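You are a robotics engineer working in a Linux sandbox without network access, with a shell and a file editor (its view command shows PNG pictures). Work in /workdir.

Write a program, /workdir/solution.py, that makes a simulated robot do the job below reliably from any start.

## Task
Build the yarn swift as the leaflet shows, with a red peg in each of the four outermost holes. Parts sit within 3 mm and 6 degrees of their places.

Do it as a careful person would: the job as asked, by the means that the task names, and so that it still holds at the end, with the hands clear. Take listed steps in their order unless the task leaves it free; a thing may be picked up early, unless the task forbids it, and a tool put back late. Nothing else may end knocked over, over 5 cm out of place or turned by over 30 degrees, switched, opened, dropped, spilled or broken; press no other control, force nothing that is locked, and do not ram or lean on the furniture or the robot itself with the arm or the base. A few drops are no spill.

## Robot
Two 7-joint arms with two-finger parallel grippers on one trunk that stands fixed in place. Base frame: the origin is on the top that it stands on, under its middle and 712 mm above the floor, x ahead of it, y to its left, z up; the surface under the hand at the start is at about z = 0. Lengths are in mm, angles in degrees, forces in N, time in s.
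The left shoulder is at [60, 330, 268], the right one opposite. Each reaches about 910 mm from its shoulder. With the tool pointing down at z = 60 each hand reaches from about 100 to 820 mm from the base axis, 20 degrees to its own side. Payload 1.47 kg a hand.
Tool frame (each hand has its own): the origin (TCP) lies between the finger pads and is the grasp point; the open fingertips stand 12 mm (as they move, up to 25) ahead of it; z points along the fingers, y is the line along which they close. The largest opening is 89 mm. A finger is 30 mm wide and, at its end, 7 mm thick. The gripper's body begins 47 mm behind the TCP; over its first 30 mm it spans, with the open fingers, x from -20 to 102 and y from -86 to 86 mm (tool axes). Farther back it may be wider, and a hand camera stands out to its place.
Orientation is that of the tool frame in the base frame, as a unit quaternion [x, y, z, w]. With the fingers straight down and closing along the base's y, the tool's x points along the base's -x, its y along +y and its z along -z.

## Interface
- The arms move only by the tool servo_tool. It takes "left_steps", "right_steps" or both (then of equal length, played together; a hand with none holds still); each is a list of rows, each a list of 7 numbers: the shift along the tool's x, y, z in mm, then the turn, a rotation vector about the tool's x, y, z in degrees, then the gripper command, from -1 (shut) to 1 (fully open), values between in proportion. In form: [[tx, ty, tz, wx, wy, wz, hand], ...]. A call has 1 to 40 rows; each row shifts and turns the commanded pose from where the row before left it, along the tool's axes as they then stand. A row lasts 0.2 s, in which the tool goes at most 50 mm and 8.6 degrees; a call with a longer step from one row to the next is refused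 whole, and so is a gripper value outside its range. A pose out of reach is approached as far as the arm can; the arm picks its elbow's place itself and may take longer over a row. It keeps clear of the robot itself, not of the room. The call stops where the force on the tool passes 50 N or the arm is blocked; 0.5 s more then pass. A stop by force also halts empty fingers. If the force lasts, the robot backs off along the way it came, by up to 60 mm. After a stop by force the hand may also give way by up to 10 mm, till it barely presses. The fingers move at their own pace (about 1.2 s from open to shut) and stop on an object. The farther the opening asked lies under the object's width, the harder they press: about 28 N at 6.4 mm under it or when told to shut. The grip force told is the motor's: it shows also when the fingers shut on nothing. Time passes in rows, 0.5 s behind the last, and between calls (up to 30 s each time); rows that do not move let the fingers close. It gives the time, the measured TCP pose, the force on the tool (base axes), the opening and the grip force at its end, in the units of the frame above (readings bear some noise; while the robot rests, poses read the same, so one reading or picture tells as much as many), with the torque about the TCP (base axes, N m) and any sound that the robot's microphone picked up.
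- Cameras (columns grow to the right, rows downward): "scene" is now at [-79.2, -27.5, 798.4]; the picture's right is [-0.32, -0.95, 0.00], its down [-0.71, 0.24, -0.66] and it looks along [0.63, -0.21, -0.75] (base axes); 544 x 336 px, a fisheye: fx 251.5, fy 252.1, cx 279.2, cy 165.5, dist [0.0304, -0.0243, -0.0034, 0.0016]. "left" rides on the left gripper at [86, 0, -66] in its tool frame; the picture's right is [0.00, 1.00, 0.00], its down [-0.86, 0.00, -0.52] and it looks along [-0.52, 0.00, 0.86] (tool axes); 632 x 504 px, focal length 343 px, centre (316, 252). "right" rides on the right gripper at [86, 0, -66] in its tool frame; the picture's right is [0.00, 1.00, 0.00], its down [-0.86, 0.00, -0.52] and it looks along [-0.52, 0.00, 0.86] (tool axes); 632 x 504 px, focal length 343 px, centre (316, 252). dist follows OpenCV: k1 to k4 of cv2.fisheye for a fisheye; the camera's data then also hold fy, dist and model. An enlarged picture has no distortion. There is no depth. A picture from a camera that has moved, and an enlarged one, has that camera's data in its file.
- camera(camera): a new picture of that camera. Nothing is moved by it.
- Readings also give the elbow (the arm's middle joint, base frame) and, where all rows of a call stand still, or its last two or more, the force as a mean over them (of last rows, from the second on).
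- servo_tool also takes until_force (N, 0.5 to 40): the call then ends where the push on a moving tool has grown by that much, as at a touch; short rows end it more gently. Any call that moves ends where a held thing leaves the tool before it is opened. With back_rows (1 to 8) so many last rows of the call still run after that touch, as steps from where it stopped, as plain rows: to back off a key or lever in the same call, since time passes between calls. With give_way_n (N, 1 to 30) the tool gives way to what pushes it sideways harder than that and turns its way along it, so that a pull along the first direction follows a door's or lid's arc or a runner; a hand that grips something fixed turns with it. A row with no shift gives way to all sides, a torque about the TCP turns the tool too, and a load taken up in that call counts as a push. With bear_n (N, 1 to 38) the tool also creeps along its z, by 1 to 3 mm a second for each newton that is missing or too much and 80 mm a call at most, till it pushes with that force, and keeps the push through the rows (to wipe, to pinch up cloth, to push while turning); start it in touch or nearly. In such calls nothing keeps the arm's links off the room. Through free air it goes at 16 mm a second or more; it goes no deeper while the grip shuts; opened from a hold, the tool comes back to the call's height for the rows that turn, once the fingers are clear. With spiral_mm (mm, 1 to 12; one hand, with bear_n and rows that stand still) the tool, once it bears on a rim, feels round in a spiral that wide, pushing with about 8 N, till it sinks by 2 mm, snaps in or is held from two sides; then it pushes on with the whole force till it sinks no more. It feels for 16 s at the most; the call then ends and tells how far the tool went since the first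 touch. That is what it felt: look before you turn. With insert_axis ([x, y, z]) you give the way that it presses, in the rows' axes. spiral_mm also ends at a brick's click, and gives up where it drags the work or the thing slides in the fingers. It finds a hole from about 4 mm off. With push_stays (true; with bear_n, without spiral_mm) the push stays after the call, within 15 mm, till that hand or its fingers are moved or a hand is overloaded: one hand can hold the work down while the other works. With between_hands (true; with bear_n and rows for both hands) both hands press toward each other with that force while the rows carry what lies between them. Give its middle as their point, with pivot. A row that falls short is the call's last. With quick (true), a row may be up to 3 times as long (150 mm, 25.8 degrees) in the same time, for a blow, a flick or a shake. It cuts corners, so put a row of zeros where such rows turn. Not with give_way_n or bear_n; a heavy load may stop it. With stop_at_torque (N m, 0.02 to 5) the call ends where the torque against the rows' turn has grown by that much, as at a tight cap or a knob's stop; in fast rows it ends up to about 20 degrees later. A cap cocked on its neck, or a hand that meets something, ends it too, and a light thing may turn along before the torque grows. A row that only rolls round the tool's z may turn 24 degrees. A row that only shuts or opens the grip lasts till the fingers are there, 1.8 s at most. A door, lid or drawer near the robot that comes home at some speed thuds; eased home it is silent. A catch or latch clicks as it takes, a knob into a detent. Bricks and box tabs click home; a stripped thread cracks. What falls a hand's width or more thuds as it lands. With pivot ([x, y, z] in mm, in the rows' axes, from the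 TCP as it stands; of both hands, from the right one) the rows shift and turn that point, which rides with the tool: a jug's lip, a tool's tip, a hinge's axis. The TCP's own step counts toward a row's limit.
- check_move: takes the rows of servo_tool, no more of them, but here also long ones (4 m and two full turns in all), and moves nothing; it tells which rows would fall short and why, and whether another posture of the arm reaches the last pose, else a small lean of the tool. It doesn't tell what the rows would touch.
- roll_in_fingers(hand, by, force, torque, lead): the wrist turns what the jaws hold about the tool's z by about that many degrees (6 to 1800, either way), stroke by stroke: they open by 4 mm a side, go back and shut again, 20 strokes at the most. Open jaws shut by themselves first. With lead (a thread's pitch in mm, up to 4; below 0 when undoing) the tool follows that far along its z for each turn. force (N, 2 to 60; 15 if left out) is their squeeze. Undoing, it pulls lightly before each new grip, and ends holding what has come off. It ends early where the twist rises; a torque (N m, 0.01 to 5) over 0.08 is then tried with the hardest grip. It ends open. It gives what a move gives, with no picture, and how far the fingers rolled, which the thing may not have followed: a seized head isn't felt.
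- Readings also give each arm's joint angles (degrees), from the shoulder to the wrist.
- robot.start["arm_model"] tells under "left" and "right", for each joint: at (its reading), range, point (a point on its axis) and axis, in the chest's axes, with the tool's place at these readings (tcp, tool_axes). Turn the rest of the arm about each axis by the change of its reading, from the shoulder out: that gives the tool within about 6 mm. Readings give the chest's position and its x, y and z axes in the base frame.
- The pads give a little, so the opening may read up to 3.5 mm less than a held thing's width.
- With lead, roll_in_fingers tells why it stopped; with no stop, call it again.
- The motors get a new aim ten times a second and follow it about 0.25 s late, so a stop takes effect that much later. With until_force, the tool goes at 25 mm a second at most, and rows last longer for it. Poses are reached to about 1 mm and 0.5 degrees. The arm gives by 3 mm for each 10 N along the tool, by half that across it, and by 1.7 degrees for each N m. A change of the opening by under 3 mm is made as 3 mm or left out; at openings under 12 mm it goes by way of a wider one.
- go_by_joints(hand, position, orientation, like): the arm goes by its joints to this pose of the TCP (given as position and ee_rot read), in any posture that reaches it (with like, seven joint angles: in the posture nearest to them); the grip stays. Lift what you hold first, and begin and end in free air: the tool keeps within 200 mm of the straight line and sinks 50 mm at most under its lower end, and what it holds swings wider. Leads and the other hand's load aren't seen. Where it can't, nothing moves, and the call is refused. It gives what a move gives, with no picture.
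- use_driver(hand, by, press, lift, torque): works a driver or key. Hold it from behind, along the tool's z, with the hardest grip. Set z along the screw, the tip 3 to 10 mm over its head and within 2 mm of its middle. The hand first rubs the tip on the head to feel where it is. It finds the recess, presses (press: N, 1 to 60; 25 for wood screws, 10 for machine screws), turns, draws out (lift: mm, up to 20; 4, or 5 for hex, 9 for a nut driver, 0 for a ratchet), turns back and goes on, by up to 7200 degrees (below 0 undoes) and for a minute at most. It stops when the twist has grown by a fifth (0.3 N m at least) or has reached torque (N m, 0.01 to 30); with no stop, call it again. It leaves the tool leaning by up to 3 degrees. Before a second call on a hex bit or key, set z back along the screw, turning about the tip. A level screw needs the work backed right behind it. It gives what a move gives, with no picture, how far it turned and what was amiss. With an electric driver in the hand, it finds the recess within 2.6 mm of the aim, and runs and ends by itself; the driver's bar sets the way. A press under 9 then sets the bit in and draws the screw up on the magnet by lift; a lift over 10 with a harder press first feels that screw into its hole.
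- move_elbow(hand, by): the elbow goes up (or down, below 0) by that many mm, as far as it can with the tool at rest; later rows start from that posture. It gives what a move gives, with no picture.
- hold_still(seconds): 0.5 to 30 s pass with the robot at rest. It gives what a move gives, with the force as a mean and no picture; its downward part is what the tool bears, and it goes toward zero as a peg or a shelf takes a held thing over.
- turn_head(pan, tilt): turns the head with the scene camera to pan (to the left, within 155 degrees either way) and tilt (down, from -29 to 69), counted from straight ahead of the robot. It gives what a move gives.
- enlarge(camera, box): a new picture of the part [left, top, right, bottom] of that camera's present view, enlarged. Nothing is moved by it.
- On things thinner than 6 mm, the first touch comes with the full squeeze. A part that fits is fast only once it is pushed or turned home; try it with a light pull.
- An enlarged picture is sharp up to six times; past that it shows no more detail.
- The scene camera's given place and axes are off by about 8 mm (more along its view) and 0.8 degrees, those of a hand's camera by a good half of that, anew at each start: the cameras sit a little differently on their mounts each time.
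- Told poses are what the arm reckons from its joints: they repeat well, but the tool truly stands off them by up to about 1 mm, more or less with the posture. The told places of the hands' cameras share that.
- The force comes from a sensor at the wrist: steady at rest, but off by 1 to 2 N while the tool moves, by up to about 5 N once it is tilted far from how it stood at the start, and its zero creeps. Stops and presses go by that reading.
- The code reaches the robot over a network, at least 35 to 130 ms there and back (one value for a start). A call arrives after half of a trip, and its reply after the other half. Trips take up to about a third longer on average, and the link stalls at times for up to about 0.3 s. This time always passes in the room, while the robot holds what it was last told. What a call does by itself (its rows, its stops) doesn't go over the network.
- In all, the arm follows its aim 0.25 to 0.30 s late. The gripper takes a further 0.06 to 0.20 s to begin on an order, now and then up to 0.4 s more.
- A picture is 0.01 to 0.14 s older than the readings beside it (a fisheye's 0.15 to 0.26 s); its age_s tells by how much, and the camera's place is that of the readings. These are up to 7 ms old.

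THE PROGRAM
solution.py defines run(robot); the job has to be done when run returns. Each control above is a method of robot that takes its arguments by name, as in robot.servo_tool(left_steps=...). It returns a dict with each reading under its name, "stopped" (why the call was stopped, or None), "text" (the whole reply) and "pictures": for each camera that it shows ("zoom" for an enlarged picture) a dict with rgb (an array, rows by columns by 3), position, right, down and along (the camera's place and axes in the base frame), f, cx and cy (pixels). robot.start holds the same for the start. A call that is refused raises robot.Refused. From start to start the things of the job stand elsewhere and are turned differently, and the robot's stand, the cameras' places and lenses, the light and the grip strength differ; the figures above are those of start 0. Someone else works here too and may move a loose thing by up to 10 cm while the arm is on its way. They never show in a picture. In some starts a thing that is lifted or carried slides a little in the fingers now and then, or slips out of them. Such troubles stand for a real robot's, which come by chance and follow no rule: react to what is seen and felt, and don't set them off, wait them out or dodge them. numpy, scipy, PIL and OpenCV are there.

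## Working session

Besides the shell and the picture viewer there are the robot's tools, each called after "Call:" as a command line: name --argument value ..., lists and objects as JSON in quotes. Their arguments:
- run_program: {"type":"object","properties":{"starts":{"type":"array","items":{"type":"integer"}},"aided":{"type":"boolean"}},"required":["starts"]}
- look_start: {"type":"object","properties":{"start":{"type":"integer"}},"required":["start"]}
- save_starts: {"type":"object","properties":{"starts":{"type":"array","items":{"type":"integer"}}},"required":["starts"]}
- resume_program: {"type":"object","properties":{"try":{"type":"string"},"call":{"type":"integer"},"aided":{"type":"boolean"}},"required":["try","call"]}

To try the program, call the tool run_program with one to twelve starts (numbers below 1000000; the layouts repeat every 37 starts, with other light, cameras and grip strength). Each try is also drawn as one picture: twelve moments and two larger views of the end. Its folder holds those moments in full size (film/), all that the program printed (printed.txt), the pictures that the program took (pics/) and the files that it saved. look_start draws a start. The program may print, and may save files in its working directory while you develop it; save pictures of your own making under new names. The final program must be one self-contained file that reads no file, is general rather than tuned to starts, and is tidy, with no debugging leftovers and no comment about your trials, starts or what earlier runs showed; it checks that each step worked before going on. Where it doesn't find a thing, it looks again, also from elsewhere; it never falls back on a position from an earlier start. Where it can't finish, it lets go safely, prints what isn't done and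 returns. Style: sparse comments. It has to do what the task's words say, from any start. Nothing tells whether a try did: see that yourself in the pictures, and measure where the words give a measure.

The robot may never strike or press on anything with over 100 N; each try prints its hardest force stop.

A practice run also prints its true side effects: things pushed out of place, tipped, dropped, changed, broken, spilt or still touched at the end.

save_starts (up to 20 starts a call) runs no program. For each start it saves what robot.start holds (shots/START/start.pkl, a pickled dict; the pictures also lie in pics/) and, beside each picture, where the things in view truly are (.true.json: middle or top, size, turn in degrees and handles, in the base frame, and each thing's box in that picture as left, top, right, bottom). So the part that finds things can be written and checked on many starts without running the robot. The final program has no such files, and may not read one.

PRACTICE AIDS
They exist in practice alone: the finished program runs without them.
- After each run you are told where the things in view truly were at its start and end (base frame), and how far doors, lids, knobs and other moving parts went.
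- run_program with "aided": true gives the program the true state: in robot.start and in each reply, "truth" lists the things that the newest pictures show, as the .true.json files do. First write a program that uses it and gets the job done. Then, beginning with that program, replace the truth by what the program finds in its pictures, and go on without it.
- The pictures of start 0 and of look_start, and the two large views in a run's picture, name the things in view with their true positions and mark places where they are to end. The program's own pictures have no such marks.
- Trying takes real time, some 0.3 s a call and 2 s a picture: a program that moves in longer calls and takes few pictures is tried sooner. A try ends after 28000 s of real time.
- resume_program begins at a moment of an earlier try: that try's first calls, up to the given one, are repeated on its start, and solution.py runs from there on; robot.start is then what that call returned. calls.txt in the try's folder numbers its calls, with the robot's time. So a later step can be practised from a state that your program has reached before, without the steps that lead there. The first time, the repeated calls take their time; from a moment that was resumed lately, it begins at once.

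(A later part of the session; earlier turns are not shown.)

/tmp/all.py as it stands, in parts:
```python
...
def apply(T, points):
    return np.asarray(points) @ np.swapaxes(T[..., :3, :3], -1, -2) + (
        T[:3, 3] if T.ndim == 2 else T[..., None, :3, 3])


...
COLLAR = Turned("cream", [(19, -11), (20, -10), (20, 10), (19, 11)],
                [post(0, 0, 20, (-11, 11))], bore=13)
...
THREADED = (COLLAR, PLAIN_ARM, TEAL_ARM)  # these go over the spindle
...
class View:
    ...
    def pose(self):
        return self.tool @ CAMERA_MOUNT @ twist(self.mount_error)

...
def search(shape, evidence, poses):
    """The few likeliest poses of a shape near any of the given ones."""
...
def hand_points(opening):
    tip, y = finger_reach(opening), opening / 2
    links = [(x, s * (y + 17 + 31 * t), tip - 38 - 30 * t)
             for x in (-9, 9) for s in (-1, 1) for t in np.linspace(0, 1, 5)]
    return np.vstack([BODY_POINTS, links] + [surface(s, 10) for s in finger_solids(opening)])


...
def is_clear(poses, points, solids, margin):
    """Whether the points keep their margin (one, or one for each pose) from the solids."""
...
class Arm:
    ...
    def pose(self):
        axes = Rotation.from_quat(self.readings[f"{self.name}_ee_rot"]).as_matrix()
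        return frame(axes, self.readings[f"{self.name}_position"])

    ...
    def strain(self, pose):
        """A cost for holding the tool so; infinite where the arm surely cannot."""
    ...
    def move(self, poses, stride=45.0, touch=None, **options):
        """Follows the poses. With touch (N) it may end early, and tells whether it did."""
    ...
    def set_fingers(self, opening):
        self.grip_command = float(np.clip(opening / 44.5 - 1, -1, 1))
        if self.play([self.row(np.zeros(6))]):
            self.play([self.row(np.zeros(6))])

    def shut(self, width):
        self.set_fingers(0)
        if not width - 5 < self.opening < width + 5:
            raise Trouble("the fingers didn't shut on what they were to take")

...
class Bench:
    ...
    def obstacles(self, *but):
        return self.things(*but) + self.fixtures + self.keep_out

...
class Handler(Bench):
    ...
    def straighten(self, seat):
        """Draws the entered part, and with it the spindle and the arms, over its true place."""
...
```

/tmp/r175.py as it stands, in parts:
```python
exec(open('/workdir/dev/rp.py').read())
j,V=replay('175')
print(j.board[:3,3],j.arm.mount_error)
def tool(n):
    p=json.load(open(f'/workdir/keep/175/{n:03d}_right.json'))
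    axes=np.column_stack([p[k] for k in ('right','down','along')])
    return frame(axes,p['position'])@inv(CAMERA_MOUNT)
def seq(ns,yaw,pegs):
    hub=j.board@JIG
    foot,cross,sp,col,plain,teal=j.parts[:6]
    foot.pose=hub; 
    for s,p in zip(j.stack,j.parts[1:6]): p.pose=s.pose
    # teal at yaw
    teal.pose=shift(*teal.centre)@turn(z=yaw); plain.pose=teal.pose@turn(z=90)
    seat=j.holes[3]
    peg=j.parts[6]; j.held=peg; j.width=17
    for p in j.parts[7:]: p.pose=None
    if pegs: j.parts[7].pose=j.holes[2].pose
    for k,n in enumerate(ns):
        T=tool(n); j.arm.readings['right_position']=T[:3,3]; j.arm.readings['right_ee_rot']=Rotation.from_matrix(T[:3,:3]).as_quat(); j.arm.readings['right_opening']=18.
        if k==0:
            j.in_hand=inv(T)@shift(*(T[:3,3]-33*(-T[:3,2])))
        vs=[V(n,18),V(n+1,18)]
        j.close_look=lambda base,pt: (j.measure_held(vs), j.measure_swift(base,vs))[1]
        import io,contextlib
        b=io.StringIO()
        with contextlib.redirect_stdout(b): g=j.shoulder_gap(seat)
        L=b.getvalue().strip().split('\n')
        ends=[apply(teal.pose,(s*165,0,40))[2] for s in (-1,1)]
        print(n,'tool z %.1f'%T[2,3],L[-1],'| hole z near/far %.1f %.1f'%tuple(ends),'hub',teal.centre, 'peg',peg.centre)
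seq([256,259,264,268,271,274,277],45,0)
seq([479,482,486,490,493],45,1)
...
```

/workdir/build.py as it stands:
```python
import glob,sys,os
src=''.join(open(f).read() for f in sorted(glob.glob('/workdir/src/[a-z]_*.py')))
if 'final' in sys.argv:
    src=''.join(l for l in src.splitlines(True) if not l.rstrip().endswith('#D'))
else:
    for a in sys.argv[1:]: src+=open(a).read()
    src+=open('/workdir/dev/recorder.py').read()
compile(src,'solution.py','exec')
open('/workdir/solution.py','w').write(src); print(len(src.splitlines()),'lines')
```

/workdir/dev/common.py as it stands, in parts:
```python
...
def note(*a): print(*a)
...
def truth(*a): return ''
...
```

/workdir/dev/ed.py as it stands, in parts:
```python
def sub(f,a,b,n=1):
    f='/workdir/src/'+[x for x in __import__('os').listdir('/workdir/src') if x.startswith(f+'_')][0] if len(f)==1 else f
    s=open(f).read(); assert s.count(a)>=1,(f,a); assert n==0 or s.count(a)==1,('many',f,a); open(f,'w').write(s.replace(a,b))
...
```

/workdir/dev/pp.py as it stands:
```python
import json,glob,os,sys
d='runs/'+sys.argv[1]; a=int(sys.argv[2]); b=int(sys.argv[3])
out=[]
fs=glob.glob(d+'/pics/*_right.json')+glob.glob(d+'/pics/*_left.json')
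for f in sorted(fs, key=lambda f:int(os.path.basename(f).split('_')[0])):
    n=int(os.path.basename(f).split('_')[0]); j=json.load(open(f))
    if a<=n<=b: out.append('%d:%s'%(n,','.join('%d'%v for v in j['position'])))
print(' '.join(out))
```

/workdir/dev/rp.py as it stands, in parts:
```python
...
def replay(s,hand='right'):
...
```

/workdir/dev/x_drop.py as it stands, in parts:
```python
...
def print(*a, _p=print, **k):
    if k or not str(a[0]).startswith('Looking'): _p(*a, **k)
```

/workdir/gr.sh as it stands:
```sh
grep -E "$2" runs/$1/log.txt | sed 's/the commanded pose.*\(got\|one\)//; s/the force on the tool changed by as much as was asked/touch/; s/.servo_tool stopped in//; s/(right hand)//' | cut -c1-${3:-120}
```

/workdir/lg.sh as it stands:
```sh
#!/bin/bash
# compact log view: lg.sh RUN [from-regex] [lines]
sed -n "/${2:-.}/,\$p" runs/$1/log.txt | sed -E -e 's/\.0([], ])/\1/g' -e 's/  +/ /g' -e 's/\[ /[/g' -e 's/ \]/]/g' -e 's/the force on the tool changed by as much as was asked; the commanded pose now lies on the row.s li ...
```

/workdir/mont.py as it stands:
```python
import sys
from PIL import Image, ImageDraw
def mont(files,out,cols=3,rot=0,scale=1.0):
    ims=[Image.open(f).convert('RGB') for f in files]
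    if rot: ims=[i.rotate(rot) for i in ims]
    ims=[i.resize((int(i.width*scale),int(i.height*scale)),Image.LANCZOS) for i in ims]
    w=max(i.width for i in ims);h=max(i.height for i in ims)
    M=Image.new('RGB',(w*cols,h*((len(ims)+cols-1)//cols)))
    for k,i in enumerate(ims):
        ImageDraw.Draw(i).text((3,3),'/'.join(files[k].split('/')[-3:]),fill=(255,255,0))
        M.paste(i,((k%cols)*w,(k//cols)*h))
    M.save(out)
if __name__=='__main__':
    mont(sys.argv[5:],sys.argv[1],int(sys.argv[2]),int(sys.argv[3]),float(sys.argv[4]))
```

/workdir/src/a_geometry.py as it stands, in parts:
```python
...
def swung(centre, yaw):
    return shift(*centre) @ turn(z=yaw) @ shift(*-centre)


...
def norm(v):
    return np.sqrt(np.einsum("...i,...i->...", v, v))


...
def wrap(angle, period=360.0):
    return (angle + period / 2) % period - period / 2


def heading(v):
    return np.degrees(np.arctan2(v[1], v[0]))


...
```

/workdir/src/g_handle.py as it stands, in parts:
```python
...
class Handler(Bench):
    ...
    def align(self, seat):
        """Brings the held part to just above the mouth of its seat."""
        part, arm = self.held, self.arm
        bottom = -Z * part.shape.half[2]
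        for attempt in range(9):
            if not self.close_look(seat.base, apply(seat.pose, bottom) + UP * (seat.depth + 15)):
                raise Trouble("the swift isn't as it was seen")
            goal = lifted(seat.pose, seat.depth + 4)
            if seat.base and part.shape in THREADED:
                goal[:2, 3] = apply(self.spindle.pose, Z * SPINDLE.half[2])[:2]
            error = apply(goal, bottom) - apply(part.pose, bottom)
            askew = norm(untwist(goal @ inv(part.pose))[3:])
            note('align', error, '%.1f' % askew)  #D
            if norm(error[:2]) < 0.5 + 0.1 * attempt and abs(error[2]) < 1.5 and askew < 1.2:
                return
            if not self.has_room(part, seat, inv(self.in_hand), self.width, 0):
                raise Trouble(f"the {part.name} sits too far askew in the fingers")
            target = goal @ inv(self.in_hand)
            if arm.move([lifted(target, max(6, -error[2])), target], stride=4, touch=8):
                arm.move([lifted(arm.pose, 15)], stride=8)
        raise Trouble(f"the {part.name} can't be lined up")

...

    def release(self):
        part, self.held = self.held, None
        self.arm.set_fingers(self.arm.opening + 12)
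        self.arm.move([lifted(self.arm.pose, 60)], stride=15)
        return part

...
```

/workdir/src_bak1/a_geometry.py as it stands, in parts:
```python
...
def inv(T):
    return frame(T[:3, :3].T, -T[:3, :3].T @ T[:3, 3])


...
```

```bash
cd /workdir; cp /tmp/r175.py dev/r175.py; mkdir -p keep/183 && cp runs/097_start183/pics/* keep/183/; python dev/pp.py 097_start183 190 520 | fold -w 230; echo; python dev/pp.py 097_start180 190 620 | fold -w 230
```

```text
190:371,-263,221 194:372,-262,195 197:371,-262,145 202:371,-262,205 209:303,-668,207 212:304,-669,168 218:304,-667,172 222:218,-555,221 225:217,-554,195 230:217,-554,186 234:216,-553,177 239:217,-554,236 246:416,-625,232 249:419,-
625,191 255:418,-623,197 259:475,-191,240 262:474,-192,216 265:474,-191,216 270:474,-190,206 275:474,-190,201 280:474,-190,199 285:475,-191,259 292:466,-22,397 295:465,-241,395 298:463,-462,395 301:463,-682,396 305:278,-515,265 30
9:182,-590,266 314:407,-97,266 318:460,-208,266 322:410,-105,265 326:460,-217,266 330:409,-101,265 335:460,-212,265 340:467,8,396 343:466,-231,395 346:465,-473,395 349:463,-712,395 361:412,-107,264 365:460,-218,266 369:411,-110,26
6 373:460,-221,266 377:413,-125,266 381:459,-238,265 387:190,155,394 390:210,-53,395 393:286,-271,396 396:333,-542,395 399:338,-790,396 404:184,-854,396 407:201,-645,396 410:267,-437,395 413:329,-167,394 416:342,83,395 419:396,-37
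,267 424:464,-139,266 429:466,-102,396 432:467,-269,395 435:465,-435,397 438:464,-602,395 441:408,-100,265 445:460,-212,266 452:247,-491,266 455:242,-495,227 461:235,-496,220 465:442,-136,195 468:440,-136,168 471:441,-135,168 476:
441,-135,158 479:450,-138,157 483:450,-138,149 487:450,-138,209 495:383,-171,225 498:383,-171,184 503:371,-162,175 507:331,-179,347

192:112,-725,129 197:371,-259,222 200:373,-259,197 203:374,-260,146 208:374,-260,205 215:316,-638,233 218:316,-640,191 224:315,-640,196 228:475,-188,242 231:475,-190,220 235:477,-190,220 238:476,-189,220 243:475,-191,210 247:476,-
190,201 251:476,-190,262 258:416,-649,207 262:416,-651,166 267:416,-650,172 271:217,-553,219 274:217,-552,193 277:216,-553,191 281:217,-554,193 286:217,-554,183 290:217,-554,176 293:217,-554,174 297:217,-554,234 304:277,-747,231 3
08:277,-748,192 313:276,-749,196 317:477,-510,243 320:477,-512,220 323:477,-511,219 326:477,-512,218 331:477,-512,208 336:477,-511,199 340:477,-512,259 348:415,-735,207 351:416,-736,166 356:416,-734,172 360:239,-161,218 363:241,-1
59,192 367:241,-160,191 370:241,-160,192 374:241,-159,182 377:240,-158,182 382:240,-158,173 386:239,-158,234 394:466,-19,395 397:464,-239,396 400:467,-459,396 403:465,-679,395 407:411,-131,264 411:458,-245,265 417:391,-269,182 420
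:396,-267,143 426:402,-206,135 430:319,-170,351 446:381,-212,436 449:380,-212,397 457:380,-213,386 461:501,-290,222 463:501,-290,222 468:335,-660,175 471:335,-660,148 474:336,-661,128 478:336,-661,188 485:466,-679,395 488:465,-460
,396 491:466,-238,395 494:465,-19,396 500:213,-656,234 503:211,-655,192 508:211,-655,196 512:462,-296,244 515:462,-295,218 518:462,-295,217 523:462,-295,209 527:462,-295,201 531:463,-294,261 539:467,-20,397 542:466,-239,396 545:46
7,-459,395 548:465,-679,396 552:136,-18,267 556:246,-68,265 560:340,-388,264 564:291,-498,266 570:357,-465,182 574:362,-464,142 584:465,-680,395 587:466,-460,395 590:465,-239,395 593:466,-19,396 599:371,-468,182 602:375,-468,144 6
07:374,-468,135 611:333,-162,348
```

```bash
cd /workdir && python - <<'E'
s=open('dev/r175.py').read()
head=s[:s.index("seq([256")].replace("replay('175')","replay(S)").replace("keep/175","keep/{S}").replace("def seq(ns,yaw,pegs):","def seq(ns,yaw,hole,pegs):").replace("seat=j.holes[3]","seat=j.holes[hole]").replace("if pegs: j.parts[7].pose=j.holes[2].pose","for k,h in enumerate(pegs): j.parts[7+k].pose=j.holes[h].pose").replace("apply(teal.pose,(s*165","apply(seat.base.pose,(s*165")
open('dev/rgap.py','w').write("import sys; S=sys.argv[1]\n"+head+"for a in sys.argv[2:]: seq(*eval(a)); print()\n")
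E
python dev/rgap.py 183 "[222,225,230,234],45,2,[]" "[259,262,265,270,275,280],45,3,[2]" | cut -c1-150; python mont.py pics/v183.png 4 0 0.5 keep/183/{239,280,285,295}_right.png keep/180/{382,386,394,397}_right.png
```

```text
cal [-0.76 -1.44 11.39  0.1  -0.1   0.12 -4.1   4.    0.    0.    0.   -0.19] [ 263.9  -352.      0.      0.      0.     -0.19] [0.74 0.75 0.8 ] [0.9 
[ 263.9 -352.     0. ] [-0.76 -1.44 11.39  0.1  -0.1   0.12]
222 tool z 179.6 gap 44.2 (43.6) z 146.7 miss 0.1 off 0.9 | hole z near/far 101.9 98.1 hub [ 283.87 -351.09   59.96] peg [ 167.93 -468.22  146.74]
225 tool z 153.7 gap 18.4 (18.6) z 120.8 miss 0.1 off 0.3 | hole z near/far 102.5 98.2 hub [ 283.66 -350.85   60.38] peg [ 166.91 -467.08  120.8 ]
230 tool z 144.6 gap 9.4 (9.3) z 111.7 miss 0.0 off 0.1 | hole z near/far 102.3 97.8 hub [ 283.87 -351.05   60.04] peg [ 166.71 -466.96  111.67]
234 tool z 135.8 gap 0.5 (0.5) z 102.9 miss 0.1 off 0.1 | hole z near/far 102.4 97.3 hub [ 283.61 -350.64   59.83] peg [ 166.61 -466.74  102.87]

259 tool z 173.3 gap 40.2 (38.5) z 140.5 miss 1.7 off 2.4 | hole z near/far 103.3 98.7 hub [ 284.04 -351.43   61.  ] peg [ 401.37 -232.68  140.51]
262 tool z 150.2 gap 19.1 (19.7) z 117.2 miss 0.6 off 1.0 | hole z near/far 102.8 98.8 hub [ 284.11 -351.28   60.8 ] peg [ 400.31 -235.26  117.24]
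265 tool z 150.6 gap 18.8 (18.8) z 117.6 miss 0.2 off 0.2 | hole z near/far 102.8 98.8 hub [ 284.12 -351.67   60.82] peg [ 400.63 -234.54  117.63]
270 tool z 140.4 gap 8.4 (7.7) z 107.3 miss 0.1 off 0.9 | hole z near/far 102.3 98.3 hub [ 283.99 -351.15   60.3 ] peg [ 400.79 -233.86  107.34]
275 tool z 135.3 gap 2.3 (2.5) z 102.2 miss 0.6 off 0.7 | hole z near/far 101.2 100.0 hub [ 284.61 -350.67   60.58] peg [ 400.79 -233.97  102.19]
280 tool z 133.2 gap 0.1 (0.5) z 100.2 miss 0.7 off 0.9 | hole z near/far 100.8 100.5 hub [ 284.84 -350.49   60.64] peg [ 400.78 -233.88  100.25]
```

View /workdir/pics/v183.png

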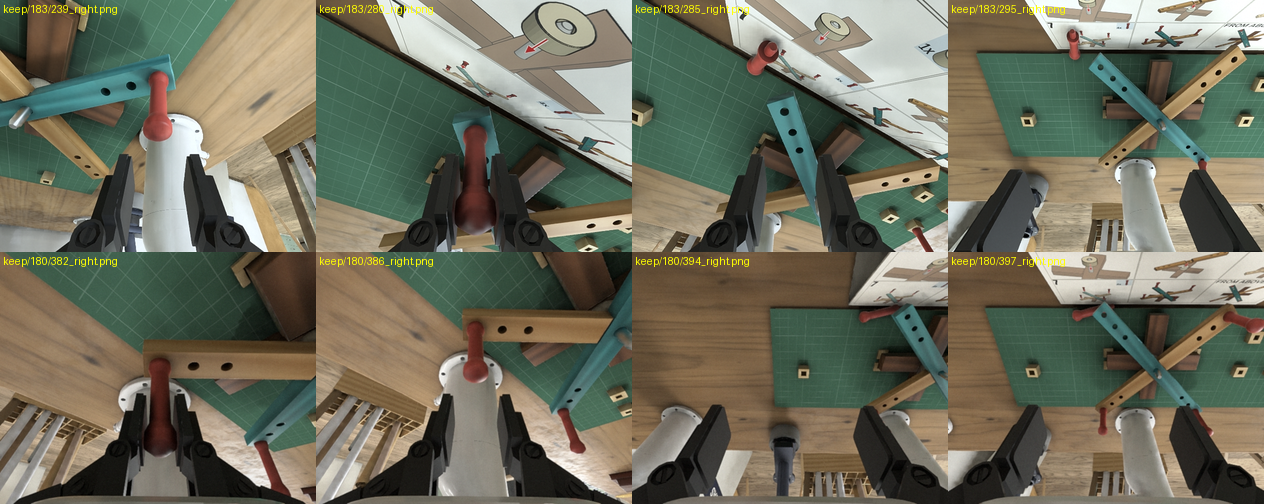

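```bash
cd /workdir; ./gr.sh 098_start183 "collar|shut" 170 | head -24; ls runs/*/log.txt | wc -l
```

```text
[28 44] MISS collar [0, 1, 2, 3] 1 0.15 [ 4.5 -2.8 -0.1  0.7 -0.2  0. ] T [370.0, -286.0, 17.0] -57.0/0 e[-81.  -68.1  23.8]
[28 44] find collar 4 0.98 T [370.0, -286.0, 17.0] -57.0/0 e[-0.3 -1.6  0.4]
[39 78] shut 39.9 40.0 [ 0.5  0.3 -0.2 -0.1 -0.2 -0.4]
[68 110] shut 12.0 12.0 [-0.6  0.3  0.4 -0.1 -0.  -0.4]
[89 131] ===== collar
[90 131] plan collar 0.1 0.0 24 [ 0.  0. 30.] [  7.8 312.6  34.2 -60.5  -0.9  -0.1] [ -5.4 225.2  57.6 -54.7  -0.    0. ] z 64
[95 137] locate collar [37, 38] 1 0.99 [0.4 0.7 0.2 0.7 0.1 0. ] T [370.0, -286.0, 17.0] -57.0/0 e[ 0.1 -0.8  0.6]
[98 140] locate collar [37, 38, 39, 40] 1 1.00 [ 0.1  0.2 -0.3  0.2  0.   0. ] T [370.0, -286.0, 17.0] -57.0/0 e[ 0.2 -0.7  0.3]
[100 145] shut 39.7 40.0 [ 0.1  0.1  0.7 -0.2 -0.1  0.1]
[103 146] locate collar [41, 42] 1 0.92 [ 0.  -0.1  0.3  0.1  0.1  0. ] T [370.0, -286.0, 47.0] -57.0/0 e[ 0.2 -0.7  1. ]
[107 150] locate collar [43, 44] 1 0.92 [ 0.   0.  -0.   0.1 -0.  -0. ] T [284.0, -350.0, 137.0] -65.0/0 e[ 0.1 -0.8  0.7]
[110 153] locate collar [45, 46] 1 0.93 [ 0.  -0.   0.  -0.   0.1 -0. ] T [283.0, -350.0, 113.0] -65.0/0 e[-0.  -1.1 -0. ]
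[113 155] locate collar [47, 48] 1 0.93 [-0.  -0.   0.  -0.   0.1 -0. ] T [283.0, -350.0, 112.0] -65.0/0 e[ 0.3 -1.1  0.5]
[116 164] locate collar [49, 50] 1 0.89 [-0.   0.   0.   0.1 -0.1 -0. ] T [285.0, -350.0, 41.0] -65.0/0 e[-0.3 -0.6  0.6]
[120 167] locate collar [51, 52] 1 0.94 [-0.2  0.2 -0.  -0.2  0.1  0.2] T [285.0, -350.0, 41.0] -65.0/0 e[-0.5 -0.8  0.7]
[132 184] shut 31.9 32.0 [-0.1 -0.   0.1 -0.1 -0.2 -0. ]
[161 221] shut 31.9 32.0 [ 0.1 -0.1 -0.1 -0.3  0.1 -0.2]
[190 260] shut 21.2 22.0 [ 0.3 -0.   0.4 -0.2 -0.2  0.3]
[224 310] shut 21.2 22.0 [ 0.   0.6 -0.1  0.1  0.2  0. ]
[270 368] shut 21.2 22.0 [-0.5 -0.3  0.1 -0.1  0.1 -0.1]
[304 416] shut 21.2 22.0 [ 0.2 -0.4 -0.5 -0.2  0.2 -0.1]
[345 475] locate collar [153, 154, 155, 156] 1 0.64 [-1.   1.1 -1.7 -0.2 -0.   0. ] T [285.0, -350.0, 41.0] -65.0/0 e[ 0.1 -0.9  0.1]
199
```

```bash
cd /workdir && cat > dev/collar.py <<'E'
import glob,re,numpy as np
rows=[]
for f in sorted(glob.glob('/workdir/runs/*/log.txt')):
    L=open(f).read().split('\n')
    idx=[i for i,l in enumerate(L) if 'plan collar' in l]
    if not idx: continue
    i=idx[-1]
    m=re.findall(r'\[([^\]]*)\]',L[i])
    try:
        pick=[float(x) for x in m[2].split()]; put=[float(x) for x in m[3].split()]
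    except Exception: continue
    def T(l):
        m=re.search(r'T \[([^\]]*)\] (-?[\d.]+)/(\d+)',l)
        return ([float(x) for x in m[1].split(',')],float(m[2]),int(m[3])) if m else None
    sh=next((k for k in range(i,len(L)) if '] shut' in L[k]),None)
    if sh is None: continue
    before=[T(l) for l in L[i:sh] if 'locate collar' in l]
    end=next((k for k in range(sh,len(L)) if '=====' in L[k]),len(L))
    after=[T(l) for l in L[sh:end] if 'locate collar' in l]
    last=[T(l) for l in L[end:] if ' collar ' in l and T(l)]
    if not before or not after or before[-1] is None or after[0] is None: continue
    op=float(L[sh].split('shut')[1].split()[0])
    gaps=[T(l) for l in L[end:] if '] gap' in l and T(l)]
    fin=[T(l) for l in L[-14:] if 'locate peg' in l and T(l)]
    tl=[T(l)[2] for l in L[end:] if 'swift teal arm' in l and T(l)]
    zs=[t[0][2] for t in fin]
    miss=sum('isn\'t where it was put' in l for l in L)
    rows.append((f.split('/')[3],op,(before[-1][1]-pick[0]-pick[3]),after[0][1]-before[-1][1],after[-1][1],last[-1][1] if last else np.nan,max(zs)-min(zs) if len(zs)>2 else np.nan,np.mean(tl) if tl else np.nan,miss))
R=[r for r in rows if r[0]>='035']
print(len(rows),len(R))
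print('opening by angle in fingers (mod 45)')
for a in range(0,45,5):
    s=[r for r in rows if a<=r[2]%45<a+5]; print(a,len(s),'%.2f %.2f'%(np.mean([r[1] for r in s]),np.std([r[1] for r in s])),'turned in grip %.1f'%np.mean([abs(r[3]) for r in s]))
print('tilt by placed yaw (mod 45)')
for a in range(0,45,3):
    s=[r for r in R if a<=r[4]%45<a+3 and np.isfinite(r[6])]; print(a,len(s),'final tilted',sum(r[6]>=3 for r in s),'mean tilt %.2f'%np.nanmean([r[7] for r in s]),'final yaw',[int(r[5]%45) for r in s if np.isfinite(r[5])],'lost pegs',sum(r[8] for r in s))
E
python dev/collar.py
```

```text
Traceback (most recent call last):
  File "/workdir/dev/collar.py", line 28, in <module>
    rows.append((f.split('/')[3],op,(before[-1][1]-pick[0]-pick[3]),after[0][1]-before[-1][1],after[-1][1],last[-1][1] if last else np.nan,max(zs)-min(zs) if len(zs)>2 else np.nan,np.mean(tl) if tl else np.nan,miss))
                                                                                              ~~~~~~~~~^^^
TypeError: 'NoneType' object is not subscriptable
```

```bash
cd /workdir && sed -i "s/after=\[T(l) for l in L\[sh:end\] if 'locate collar' in l\]/after=[T(l) for l in L[sh:end] if 'locate collar' in l and T(l)]/" dev/collar.py && python dev/collar.py 2>&1 | grep -v Warn
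```

```text
144 101
opening by angle in fingers (mod 45)
0 19 39.96 0.17 turned in grip 0.2
5 20 39.59 0.17 turned in grip 0.1
10 16 38.85 0.25 turned in grip 1.7
15 14 37.90 0.33 turned in grip 0.8
20 9 37.01 0.27 turned in grip 0.3
25 18 37.90 0.35 turned in grip 0.4
30 14 38.81 0.31 turned in grip 0.3
35 16 39.52 0.16 turned in grip 1.0
40 18 39.71 0.74 turned in grip 0.1
tilt by placed yaw (mod 45)
0 9 final tilted 2 mean tilt 0.00 final yaw [3, 0, 1, 0, 0, 0, 1, 1] lost pegs 0
3 5 final tilted 0 mean tilt 0.00 final yaw [3, 5, 4, 5, 2] lost pegs 0
6 10 final tilted 0 mean tilt 0.07 final yaw [5, 8, 6, 6, 7, 8, 7, 9, 6, 7] lost pegs 0
9 9 final tilted 0 mean tilt 0.06 final yaw [9, 12, 13, 11, 9, 11, 11, 11] lost pegs 0
12 5 final tilted 0 mean tilt 0.18 final yaw [12, 12, 13, 13, 13] lost pegs 0
15 3 final tilted 0 mean tilt 0.31 final yaw [19, 17, 15] lost pegs 0
18 5 final tilted 0 mean tilt 0.94 final yaw [19, 19, 21, 21, 19] lost pegs 0
21 6 final tilted 0 mean tilt 0.93 final yaw [22, 22, 22, 21, 21, 21] lost pegs 0
24 4 final tilted 1 mean tilt 0.96 final yaw [23, 24, 24, 25] lost pegs 0
27 5 final tilted 0 mean tilt 0.83 final yaw [28, 26, 26, 27] lost pegs 0
30 8 final tilted 0 mean tilt 0.15 final yaw [31, 29, 32, 30, 32, 28, 31, 32] lost pegs 0
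33 5 final tilted 0 mean tilt 0.20 final yaw [33, 32, 34, 31, 32] lost pegs 0
36 6 final tilted 0 mean tilt 0.02 final yaw [38, 37, 36, 37, 37, 38] lost pegs 0
39 6 final tilted 0 mean tilt 0.07 final yaw [39, 39, 42, 41, 40, 39] lost pegs 0
42 10 final tilted 0 mean tilt 0.00 final yaw [41, 43, 43, 43, 41, 42, 43, 43, 44, 43] lost pegs 0
```

```bash
cd /workdir; grep -n "def swung" -A4 src/a_geometry.py; grep -n "def wrap" -A3 src/a_geometry.py; grep -n "def heading" -A3 src/a_geometry.py; cat dev/ed.py; python - <<'E'
exec(open('/workdir/dev/ed.py').read())
sub('g','''    def release(self):
''','''    def swing_hand(self, *swings):
        """Turns the hand round the held part's axis, by the first of the swings that has room."""
        part, arm = self.held, self.arm
        for swing in swings:
            path = [swung(part.centre, swing * t) @ arm.pose for t in (0.5, 1)]
            if (np.isfinite(arm.strain(path[-1]))
                    and is_clear(path, hand_points(self.width + 12), self.obstacles(part), 0.5)):
                arm.move(path, stride=3, touch=8)
                return

    def turn_collar(self):
        """Feels with a second grip where the collar's corners are, and turns them under the arms.

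        It looks round but has eight flats, and over a flat the teal arm rests tilted.
        """
        arm, width = self.arm, 2 * COLLAR.half[0]
        felt = [(heading(arm.pose[:, 1]), arm.opening)]
        arm.set_fingers(width + 10)
        self.swing_hand(11, -11)
        arm.shut(width)
        self.in_hand = inv(arm.pose) @ self.held.pose
        felt.append((heading(arm.pose[:, 1]), arm.opening))
        ways, openings = np.transpose(felt)
        corner = min(range(45), key=lambda yaw: norm(
            width * np.cos(np.radians(wrap(ways - yaw, 45))) - openings))
        swing = wrap(heading(self.stack[3].pose[:, 0]) - corner, 45)
        note('felt', np.array(felt).ravel(), corner, '%.1f' % swing, truth(self.held, self.held.pose))  #D
        self.swing_hand(swing, swing - 45 * np.sign(swing))

    def release(self):
''')
sub('g','''        if seat.base and part.shape in THREADED:
            self.straighten(seat)
        self.release()
''','''        if seat.base and part.shape is COLLAR:
            self.turn_collar()
        if seat.base and part.shape in THREADED:
            self.straighten(seat)
        self.release()
''')
E
python build.py
```

```text
36:def swung(centre, yaw):
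37-    return shift(*centre) @ turn(z=yaw) @ shift(*-centre)
38-
39-
40-def untwist(T):
57:def wrap(angle, period=360.0):
58-    return (angle + period / 2) % period - period / 2
59-
60-
61:def heading(v):
62-    return np.degrees(np.arctan2(v[1], v[0]))
63-
64-
def sub(f,a,b,n=1):
    f='/workdir/src/'+[x for x in __import__('os').listdir('/workdir/src') if x.startswith(f+'_')][0] if len(f)==1 else f
    s=open(f).read(); assert s.count(a)>=1,(f,a); assert n==0 or s.count(a)==1,('many',f,a); open(f,'w').write(s.replace(a,b))
def between(f,a,b,new):
    f='/workdir/src/'+[x for x in __import__('os').listdir('/workdir/src') if x.startswith(f+'_')][0] if len(f)==1 else f
    s=open(f).read(); i=s.index(a); j=s.index(b,i+1) if b else len(s); open(f,'w').write(s[:i]+new+s[j:])
2140 lines
```

Call:
run_program --starts '[177,178,182,184]' --aided true

```text
start 177: the program ran to its end; ended at 653 s after 442 calls; force stops 0; side effects: none; picture: runs/099_start177/film.png
truly, at the start (base frame, mm): swift cross foot middle [383.0, 81.0, 18.0], turned -116.0 degrees; swift spindle middle [255.0, 50.0, 50.0], turned -90.0 degrees; swift collar middle [371.0, -169.0, 17.0], turned 33.0 degrees; plain swift arm middle [158.0, 9.0, 15.0], turned 75.0 degrees; teal swift arm middle [182.0, -571.0, 15.0], turned 91.0 degrees; swift peg middle [255.0, -480.0, 53.0], turned -90.0 degrees; swift peg middle [255.0, -565.0, 53.0], turned -90.0 degrees; swift peg middle [345.0, -565.0, 53.0], turned -90.0 degrees; jute pouch middle [635.0, 7.0, 310.0], turned -90.0 degrees; twine roll middle [624.0, -233.0, 322.0], turned -90.0 degrees; twine roll middle [624.0, -233.0, 246.0], turned -90.0 degrees; sealed crayon case middle [625.0, 237.0, 422.0], turned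 -90.0 degrees; twine roll middle [624.0, -297.0, 322.0], turned -90.0 degrees; big tub lid middle [624.0, -297.0, 394.0], turned -90.0 degrees; big clear tub middle [624.0, -297.0, 296.0], turned -90.0 degrees; twine roll middle [624.0, -297.0, 246.0], turned -90.0 degrees
truly, at the end (base frame, mm): swift cross foot middle [285.0, -250.0, 18.0], turned 180.0 degrees; swift spindle middle [285.0, -250.0, 54.0], turned -135.0 degrees; swift collar middle [285.0, -250.0, 41.0], turned 48.0 degrees; plain swift arm middle [285.0, -249.0, 61.0], turned -46.0 degrees; teal swift arm middle [285.0, -249.0, 61.0], turned -136.0 degrees; swift peg middle [403.0, -134.0, 101.0], turned -15.0 degrees; swift peg middle [170.0, -131.0, 101.0], turned 15.0 degrees; swift peg middle [400.0, -367.0, 101.0], turned -61.0 degrees; felt pen middle [612.0, 5.0, 302.0], turned 50.0 degrees; felt pen middle [612.0, -24.0, 298.0], turned 56.0 degrees; felt pen middle [629.0, -13.0, 295.0], turned -165.0 degrees; paper towel roll middle [590.0, 533.0, 302.0], turned 90.0 degrees; jute pouch middle [635.0, 7.0, 310.0], turned -90.0 degrees; sealed crayon case middle [625.0, 237.0, 422.0], turned -90.0 degrees; twine roll middle [624.0, -233.0, 322.0], turned -90.0 degrees; twine roll middle [624.0, -233.0, 246.0], turned -90.0 degrees
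truly, parts that move: left socket flap turns from 0 (shut) to 95 (open) degrees: -0 at the start, -0 to -0 on the way, -0 at the end
Looking again: the plain arm lies the other way up
Looking again: stopped in row 5 (right hand): the held thing left the tool; the commanded pose is now the measured one
The yarn swift is built.

start 178: the program ran to its end; ended at 545 s after 394 calls; force stops 0; side effects: none; picture: runs/099_start178/film.png
truly, at the start (base frame, mm): swift cross foot middle [416.0, 194.0, 17.0], turned -169.0 degrees; swift spindle middle [255.0, 150.0, 50.0], turned -90.0 degrees; swift collar middle [211.0, 242.0, 15.0], turned -115.0 degrees; plain swift arm middle [150.0, 45.0, 15.0], turned -90.0 degrees; teal swift arm middle [175.0, -461.0, 15.0], turned -102.0 degrees; swift peg middle [255.0, -380.0, 53.0], turned -90.0 degrees; swift peg middle [255.0, -465.0, 53.0], turned -90.0 degrees; swift peg middle [345.0, -380.0, 53.0], turned -90.0 degrees; swift peg middle [345.0, -465.0, 53.0], turned -90.0 degrees; felt pen middle [612.0, 76.0, 298.0], turned 56.0 degrees; twine roll middle [624.0, -133.0, 322.0], turned -90.0 degrees; felt pen middle [612.0, 105.0, 302.0], turned 50.0 degrees; felt pen middle [629.0, 87.0, 295.0], turned -165.0 degrees; twine roll middle [624.0, -133.0, 246.0], turned -90.0 degrees; felt pen middle [612.0, 120.0, 302.0], turned -99.0 degrees; felt pen middle [613.0, 136.0, 298.0], turned -100.0 degrees
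truly, at the end (base frame, mm): swift cross foot middle [285.0, -150.0, 18.0], turned 180.0 degrees; swift spindle middle [286.0, -151.0, 54.0], turned -122.0 degrees; swift collar middle [285.0, -151.0, 41.0], turned -92.0 degrees; plain swift arm middle [286.0, -151.0, 61.0], turned 135.0 degrees; teal swift arm middle [286.0, -152.0, 61.0], turned 45.0 degrees; swift peg middle [402.0, -35.0, 101.0], turned -30.0 degrees; swift peg middle [402.0, -268.0, 101.0], turned -45.0 degrees; swift peg middle [169.0, -268.0, 101.0], turned -45.0 degrees; swift peg middle [169.0, -34.0, 101.0], turned 0.0 degrees; coloured pencil middle [610.0, -501.0, 308.0], turned -133.0 degrees; coloured pencil middle [610.0, -520.0, 308.0], turned -146.0 degrees; coloured pencil middle [617.0, -470.0, 307.0], turned 117.0 degrees; coloured pencil middle [616.0, -528.0, 307.0], turned -155.0 degrees; jute pouch middle [635.0, -492.0, 310.0], turned -90.0 degrees; coloured pencil middle [652.0, -503.0, 310.0], turned 95.0 degrees; coloured pencil middle [654.0, -483.0, 310.0], turned -10.0 degrees
Looking again: there is no way to the collar
The yarn swift is built.

start 182: the program ran to its end; ended at 599 s after 414 calls; force stops 0; side effects: none; picture: runs/099_start182/film.png
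truly, at the start (base frame, mm): swift cross foot middle [370.0, 6.0, 18.0], turned 42.0 degrees; swift collar middle [355.0, -265.0, 17.0], turned 74.0 degrees; plain swift arm middle [150.0, -155.0, 15.0], turned -90.0 degrees; teal swift arm middle [150.0, -545.0, 15.0], turned -90.0 degrees; swift peg middle [255.0, -580.0, 53.0], turned -90.0 degrees; swift peg middle [255.0, -665.0, 53.0], turned -90.0 degrees; swift peg middle [345.0, -580.0, 53.0], turned -90.0 degrees; swift peg middle [345.0, -665.0, 53.0], turned -90.0 degrees; jute pouch middle [635.0, -93.0, 310.0], turned -90.0 degrees; sealed crayon case middle [625.0, 136.0, 422.0], turned -90.0 degrees; twine roll middle [623.0, -333.0, 322.0], turned -90.0 degrees; twine roll middle [623.0, -333.0, 246.0], turned -90.0 degrees; yarn swift leaflet middle [510.0, -350.0, 133.0], turned -90.0 degrees; twine roll middle [623.0, -397.0, 322.0], turned -90.0 degrees; big clear tub middle [623.0, -397.0, 296.0], turned -90.0 degrees; twine roll middle [623.0, -397.0, 246.0], turned -90.0 degrees
truly, at the end (base frame, mm): swift cross foot middle [285.0, -350.0, 18.0], turned 0.0 degrees; swift spindle middle [285.0, -350.0, 54.0], turned 129.0 degrees; swift collar middle [285.0, -350.0, 41.0], turned 91.0 degrees; plain swift arm middle [286.0, -350.0, 61.0], turned 135.0 degrees; teal swift arm middle [286.0, -350.0, 61.0], turned 45.0 degrees; swift peg middle [402.0, -234.0, 101.0], turned -15.0 degrees; swift peg middle [403.0, -466.0, 101.0], turned -44.0 degrees; swift peg middle [169.0, -467.0, 101.0], turned -104.0 degrees; swift peg middle [169.0, -235.0, 101.0], turned 0.0 degrees; coloured pencil middle [610.0, -663.0, 308.0], turned -167.0 degrees; coloured pencil middle [610.0, -701.0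, 308.0], turned -133.0 degrees; coloured pencil middle [617.0, -671.0, 307.0], turned 117.0 degrees; coloured pencil middle [616.0, -728.0, 307.0], turned -155.0 degrees; paper towel roll middle [590.0, 433.0, 302.0], turned 90.0 degrees; coloured pencil middle [623.0, -714.0, 305.0], turned 143.0 degrees; jute pouch middle [635.0, -692.0, 310.0], turned -90.0 degrees
truly, parts that move: left socket flap turns from 0 (shut) to 95 (open) degrees: -0 at the start, -0 to -0 on the way, -0 at the end
Looking again: stopped in row 9 (right hand): the held thing left the tool; the commanded pose is now the measured one
The yarn swift is built.

start 184: the program ran to its end; ended at 664 s after 486 calls; force stops 0; side effects: none; picture: runs/099_start184/film.png
truly, at the start (base frame, mm): swift cross foot middle [376.0, -15.0, 18.0], turned -117.0 degrees; swift spindle middle [255.0, -50.0, 50.0], turned -90.0 degrees; swift collar middle [227.0, -452.0, 17.0], turned -176.0 degrees; plain swift arm middle [168.0, -102.0, 15.0], turned 102.0 degrees; teal swift arm middle [150.0, -545.0, 15.0], turned -90.0 degrees; swift peg middle [255.0, -580.0, 53.0], turned -90.0 degrees; swift peg middle [255.0, -665.0, 53.0], turned -90.0 degrees; swift peg middle [345.0, -580.0, 53.0], turned -90.0 degrees; swift peg middle [345.0, -665.0, 53.0], turned -90.0 degrees; felt pen middle [612.0, -124.0, 298.0], turned 56.0 degrees; jute pouch middle [635.0, -93.0, 310.0], turned -90.0 degrees; sealed crayon case middle [625.0, 136.0, 422.0], turned -90.0 degrees; twine roll middle [623.0, -333.0, 246.0], turned -90.0 degrees; twine roll middle [623.0, -333.0, 322.0], turned -90.0 degrees; yarn swift leaflet middle [510.0, -350.0, 133.0], turned -90.0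 degrees; twine roll middle [623.0, -397.0, 246.0], turned -90.0 degrees
truly, at the end (base frame, mm): swift cross foot middle [284.0, -350.0, 18.0], turned 180.0 degrees; swift spindle middle [284.0, -351.0, 54.0], turned -170.0 degrees; swift collar middle [284.0, -350.0, 41.0], turned -136.0 degrees; plain swift arm middle [285.0, -350.0, 61.0], turned -45.0 degrees; teal swift arm middle [285.0, -351.0, 61.0], turned 45.0 degrees; swift peg middle [402.0, -235.0, 101.0], turned -15.0 degrees; swift peg middle [401.0, -467.0, 101.0], turned -45.0 degrees; swift peg middle [168.0, -467.0, 101.0], turned -106.0 degrees; swift peg middle [168.0, -233.0, 101.0], turned 1.0 degrees; coloured pencil middle [610.0, -663.0, 308.0], turned -167.0 degrees; coloured pencil middle [610.0, -701.0, 308.0], turned -133.0 degrees; coloured pencil middle [610.0, -721.0, 308.0], turned -146.0 degrees; coloured pencil middle [617.0, -671.0, 307.0], turned 117.0 degrees; coloured pencil middle [616.0, -728.0, 307.0], turned -155.0 degrees; paper towel roll middle [590.0, 433.0, 302.0], turned 90.0 degrees; coloured pencil middle [623.0, -714.0, 305.0], turned 143.0 degrees
truly, parts that move: left socket flap turns from 0 (shut) to 95 (open) degrees: -0 at the start, -0 to -0 on the way, -0 at the end
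Looking again: stopped in row 18 (right hand): the held thing left the tool; the commanded pose is now the measured one
Looking again: the spindle lies the other way up
The yarn swift is built.
```

```bash
cd /workdir && cp -r src src_bak18; for s in 177 178 182 184; do echo == $s; ./gr.sh 099_start$s "felt|gap|TROUBLE" 150; done; ./lg.sh 099_start178 "===== collar" 22
```

```text
== 177
[138 213] felt [-119.9   40.  -108.9   39.1] 14 -13.9 T [285.0, -250.0, 41.0] 61.0/0 e[0.1 0.3 0.6]
[153 231] TROUBLE the plain arm lies the other way up
[184 273] TROUBLE stopped in row 5 : the held thing left the tool; 
[298 453] gap 9.8 (9.8) z 111.5 miss 0.2 off 0.2 T [402.0, -134.0, 112.0] -15.0/0 e[-0.1  0.3 -0.5]
[302 457] gap 0.4 (0.6) z 102.0 miss 0.0 off 0.3 T [402.0, -134.0, 103.0] -15.0/0 e[-0.3  0.3 -1. ]
[332 504] gap 8.7 (8.2) z 109.4 miss 0.8 off 1.5 T [169.0, -366.0, 110.0] -75.0/0 e[-1.5  0.1 -0.6]
[336 507] gap 1.8 (1.5) z 102.3 miss 0.5 off 1.0 T [169.0, -366.0, 103.0] -75.0/0 e[-1.   0.2 -0.7]
[339 509] gap 0.9 (0.6) z 101.1 miss 0.4 off 0.9 T [169.0, -366.0, 102.0] -75.0/0 e[-1.   0.4 -0.9]
[372 562] gap 9.7 (10.2) z 109.7 miss 0.2 off 0.7 T [169.0, -132.0, 111.0] 15.0/0 e[-0.7 -0.3 -1.3]
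[376 566] gap 0.3 (0.5) z 100.6 miss 0.0 off 0.2 T [169.0, -132.0, 102.0] 15.0/0 e[-0.6 -0.5 -1.4]
[409 617] gap 8.8 (8.9) z 110.3 miss 0.6 off 0.6 T [401.0, -366.0, 110.0] -60.0/0 e[ 0.1 -0.3  0.3]
[422 631] gap -0.0 (-0.2) z 100.6 miss 0.1 off 0.2 T [400.0, -367.0, 100.0] -60.0/0 e[0.8 0.2 0.6]
== 178
[112 150] TROUBLE there is no way to the collar
[160 214] felt [-105.2   40.   -94.1   39.6] 33 12.0 T [284.0, -150.0, 41.0] -103.0/0 e[1.  0.2 0.5]
[253 350] gap 8.9 (8.3) z 109.7 miss 0.2 off 1.2 T [401.0, -35.0, 110.0] -30.0/0 e[-0.3  0.5 -0.3]
[257 354] gap 1.7 (1.2) z 102.5 miss 0.2 off 0.9 T [401.0, -34.0, 103.0] -30.0/0 e[-0.4 -1.  -0.5]
[262 359] gap 0.3 (0.0) z 101.2 miss 0.3 off 0.6 T [401.0, -35.0, 101.0] -30.0/0 e[-0.3  0.1  0.2]
[295 408] gap 9.2 (8.9) z 110.1 miss 0.2 off 0.6 T [168.0, -267.0, 110.0] -45.0/0 e[-0.5 -0.3  0.1]
[298 411] gap 2.6 (2.6) z 103.0 miss 0.0 off 0.1 T [168.0, -267.0, 103.0] -45.0/0 e[-0.4 -0.8  0. ]
[302 414] gap 0.5 (0.3) z 100.8 miss 0.0 off 0.3 T [168.0, -267.0, 101.0] -45.0/0 e[-0.2 -0.5 -0.2]
[332 460] gap 8.9 (8.5) z 109.2 miss 0.2 off 0.5 T [400.0, -268.0, 109.0] -45.0/0 e[ 0.1 -0.4  0.2]
[337 465] gap 0.4 (0.0) z 100.2 miss 0.2 off 0.6 T [400.0, -268.0, 100.0] -45.0/0 e[ 0.1 -0.3  0.2]
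[367 514] gap 8.7 (8.0) z 109.5 miss 0.1 off 0.9 T [170.0, -33.0, 110.0] 0.0/1 e[ 0.  -0.6 -0.5]
[374 522] gap 0.2 (-0.2) z 100.4 miss 0.0 off 0.5 T [169.0, -34.0, 101.0] 0.0/0 e[-0.4 -0.7 -0.6]
== 182
[73 117] TROUBLE stopped in row 9 : the held thing left the tool; 
[183 276] felt [-134.9   36.9 -124.    39.2] 23 22.1 T [285.0, -350.0, 41.0] 68.0/0 e[ 0.1 -0.8  0.7]
[273 408] gap 8.8 (8.7) z 109.8 miss 0.2 off 0.2 T [402.0, -234.0, 110.0] -15.0/1 e[ 0.5 -0.3 -0.2]
[278 414] gap 1.2 (0.9) z 102.2 miss 0.3 off 0.5 T [402.0, -234.0, 102.0] -15.0/1 e[ 0.6 -0.3  0.2]
[282 417] gap 0.6 (0.4) z 100.5 miss 0.3 off 0.4 T [402.0, -234.0, 100.0] -15.0/1 e[ 0.9 -0.3  0.5]
[312 462] gap 8.5 (8.2) z 109.6 miss 0.3 off 0.6 T [169.0, -466.0, 110.0] -105.0/0 e[-0.4 -0.1 -0.4]
[316 466] gap 1.6 (1.6) z 102.4 miss 0.4 off 0.4 T [169.0, -466.0, 103.0] -105.0/0 e[-0.4 -0.2 -0.6]
[320 469] gap -0.0 (-0.1) z 100.5 miss 0.3 off 0.4 T [169.0, -466.0, 100.0] -105.0/0 e[-0.5  0.2  0.5]
[353 517] gap 9.0 (8.8) z 109.5 miss 0.3 off 0.4 T [402.0, -466.0, 110.0] -45.0/0 e[ 0.1 -0.1 -0.5]
[357 522] gap 0.5 (0.5) z 101.1 miss 0.4 off 0.4 T [402.0, -466.0, 101.0] -45.0/0 e[-0.1 -0.3  0.1]
[387 570] gap 8.8 (8.7) z 109.9 miss 0.0 off 0.2 T [169.0, -233.0, 110.0] 0.0/0 e[-0.4 -0.8 -0.1]
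[394 576] gap -0.1 (-0.4) z 100.4 miss 0.2 off 0.5 T [169.0, -235.0, 100.0] 0.0/0 e[-0.1  0.1  0.4]
== 184
[74 117] TROUBLE stopped in row 18 : the held thing left the tool; 
[144 195] TROUBLE the spindle lies the other way up
[256 354] felt [-75.   38.  -64.   39.6] 33 11.9 T [284.0, -351.0, 41.0] -148.0/0 e[ 0.4 -0.   0.5]
[349 483] gap 8.8 (7.9) z 109.9 miss 0.5 off 1.2 T [400.0, -233.0, 110.0] -15.0/1 e[ 0.6 -0.3 -0.1]
[352 486] gap 2.1 (1.7) z 102.9 miss 0.1 off 0.5 T [400.0, -234.0, 103.0] -15.0/1 e[-0.1  0.3 -0.1]
[356 489] gap 0.6 (0.3) z 100.7 miss 0.0 off 0.4 T [400.0, -234.0, 101.0] -15.0/1 e[-0.2  0.4 -0.3]
[389 536] gap 9.1 (9.1) z 109.5 miss 0.0 off 0.1 T [168.0, -467.0, 110.0] -105.0/1 e[-0.5  0.5 -0.5]
[393 540] gap 1.9 (1.8) z 102.6 miss 0.0 off 0.2 T [168.0, -467.0, 103.0] -105.0/1 e[-0.8  0.6 -0.4]
[397 543] gap 0.1 (-0.1) z 100.3 miss 0.0 off 0.3 T [168.0, -467.0, 101.0] -105.0/1 e[-0.7  0.4 -0.7]
[427 587] gap 8.6 (8.3) z 108.9 miss 0.2 off 0.5 T [401.0, -467.0, 109.0] -45.0/0 e[-0.7 -0.4 -0.1]
[431 590] gap 0.9 (0.5) z 101.2 miss 0.2 off 0.5 T [401.0, -467.0, 102.0] -45.0/0 e[-0.6 -0.4 -0.8]
[461 638] gap 8.0 (7.5) z 108.6 miss 0.0 off 1.0 T [168.0, -233.0, 109.0] 0.0/0 e[-0.1 -1.  -0.4]
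[466 643] gap 0.4 (0.1) z 100.6 miss 0.1 off 0.6 T [168.0, -233.0, 101.0] 0.0/0 e[-0.2 -1.  -0.4]
[100 148] ===== collar
[101 148] .check right hand would fall short: row 14 (row 14: the arm would meet the other arm; short by 9 mm and 1 degrees; another posture of the arm reaches the
[102 148] .check right hand would fall short: row 14 (row 14: the arm would meet the other arm; short by 9 mm and 1 degrees; another posture of the arm reaches the
[103 148] plan collar 1.9 4 24 [0. 0. 30.] [75.2 594.6 33.8 18.3 4.9 -4.] [38.5 286.5 60.4 21.5 5.5 -14.] z 64
[105 150] .check right hand would fall short: row 14 15 (row 14: the arm would meet the other arm; short by 18 mm and 2 degrees; another posture of the arm reache
[106 150] .check right hand would fall short: row 9 10 (row 9: the arm would meet the other arm; short by 16 mm and 2 degrees; another posture of the arm reaches 
[107 150] .check right hand would fall short: row 9 10 (row 9: the arm would meet the other arm; short by 19 mm and 2 degrees; another posture of the arm reaches 
[108 150] .check right hand would fall short: row 10 11 (row 10: the arm would meet the other arm; short by 15 mm and 2 degrees; another posture of the arm reache
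[109 150] .check right hand would fall short: row 10 11 (row 10: the arm would meet the other arm; short by 20 mm and 1 degrees; another posture of the arm reache
[110 150] .check right hand would fall short: row 12 13 (row 12: the arm would meet the other arm; short by 23 mm and 1 degrees; another posture of the arm reache
[111 150] .check right hand would fall short: row 10 11 (row 10: the arm would meet the other arm; short by 14 mm and 2 degrees; another posture of the arm reache
[112 150] .check right hand would fall short: row 10 11 (row 10: the arm would meet the other arm; short by 14 mm and 2 degrees; another posture of the arm reache
[112 150] no way
[112 150] TROUBLE there is no way to the collar
[127 168] board 0.82 [0.1 -0. 0. 0. 0. 0.]
[127 168] locate bottom foot [41 42 43 44] 1 0.83 [-0.1 -0.1 -0. -0.1 0. -0.1] 
[127 168] locate cross foot [41 42 43 44] 1 0.83 [-0.1 -0.1 -0.4 -0.2 0.2 -0.1] T [285 -150 18] 180.0/0 e[-0.1 -0.5 -0.4]
[127 168] locate spindle [41 42 43 44] 1 0.83 [0.2 0.7 0.1 0.6 -0.1 -0.] T [286 -150 54] -121.0/0 e[-0.6 -0.1 -0.2]
[127 168] locate collar [41 42 43 44] 1 0.93 [-0.1 -0.1 -0.2 -0.3 -1.2 0.2] T [211 242 15] -114.0/12 e[-0.1 0.6 -1.3]
[127 168] locate plain arm [41 42 43 44] 1 0.92 [-0.1 0. -0.2 -0.1 -0.1 0.1] T [150 45 15] -90.0/0 e[-0.3 0.4 -1.1]
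[127 168] locate teal arm [41 42 43 44] 1 0.93 [0.4 0.2 0.5 -0. -0.1 -0.] T [175 -461 15] -102.0/0 e[-0.5 -0.4 0.]
[127 168] locate peg [41 42 43 44] 1 0.92 [-0. -0. -0.1 0.1 0.1 0.] T [255 -380 53] -90.0/0 e[-0.7 -0.2 -1.3]
```

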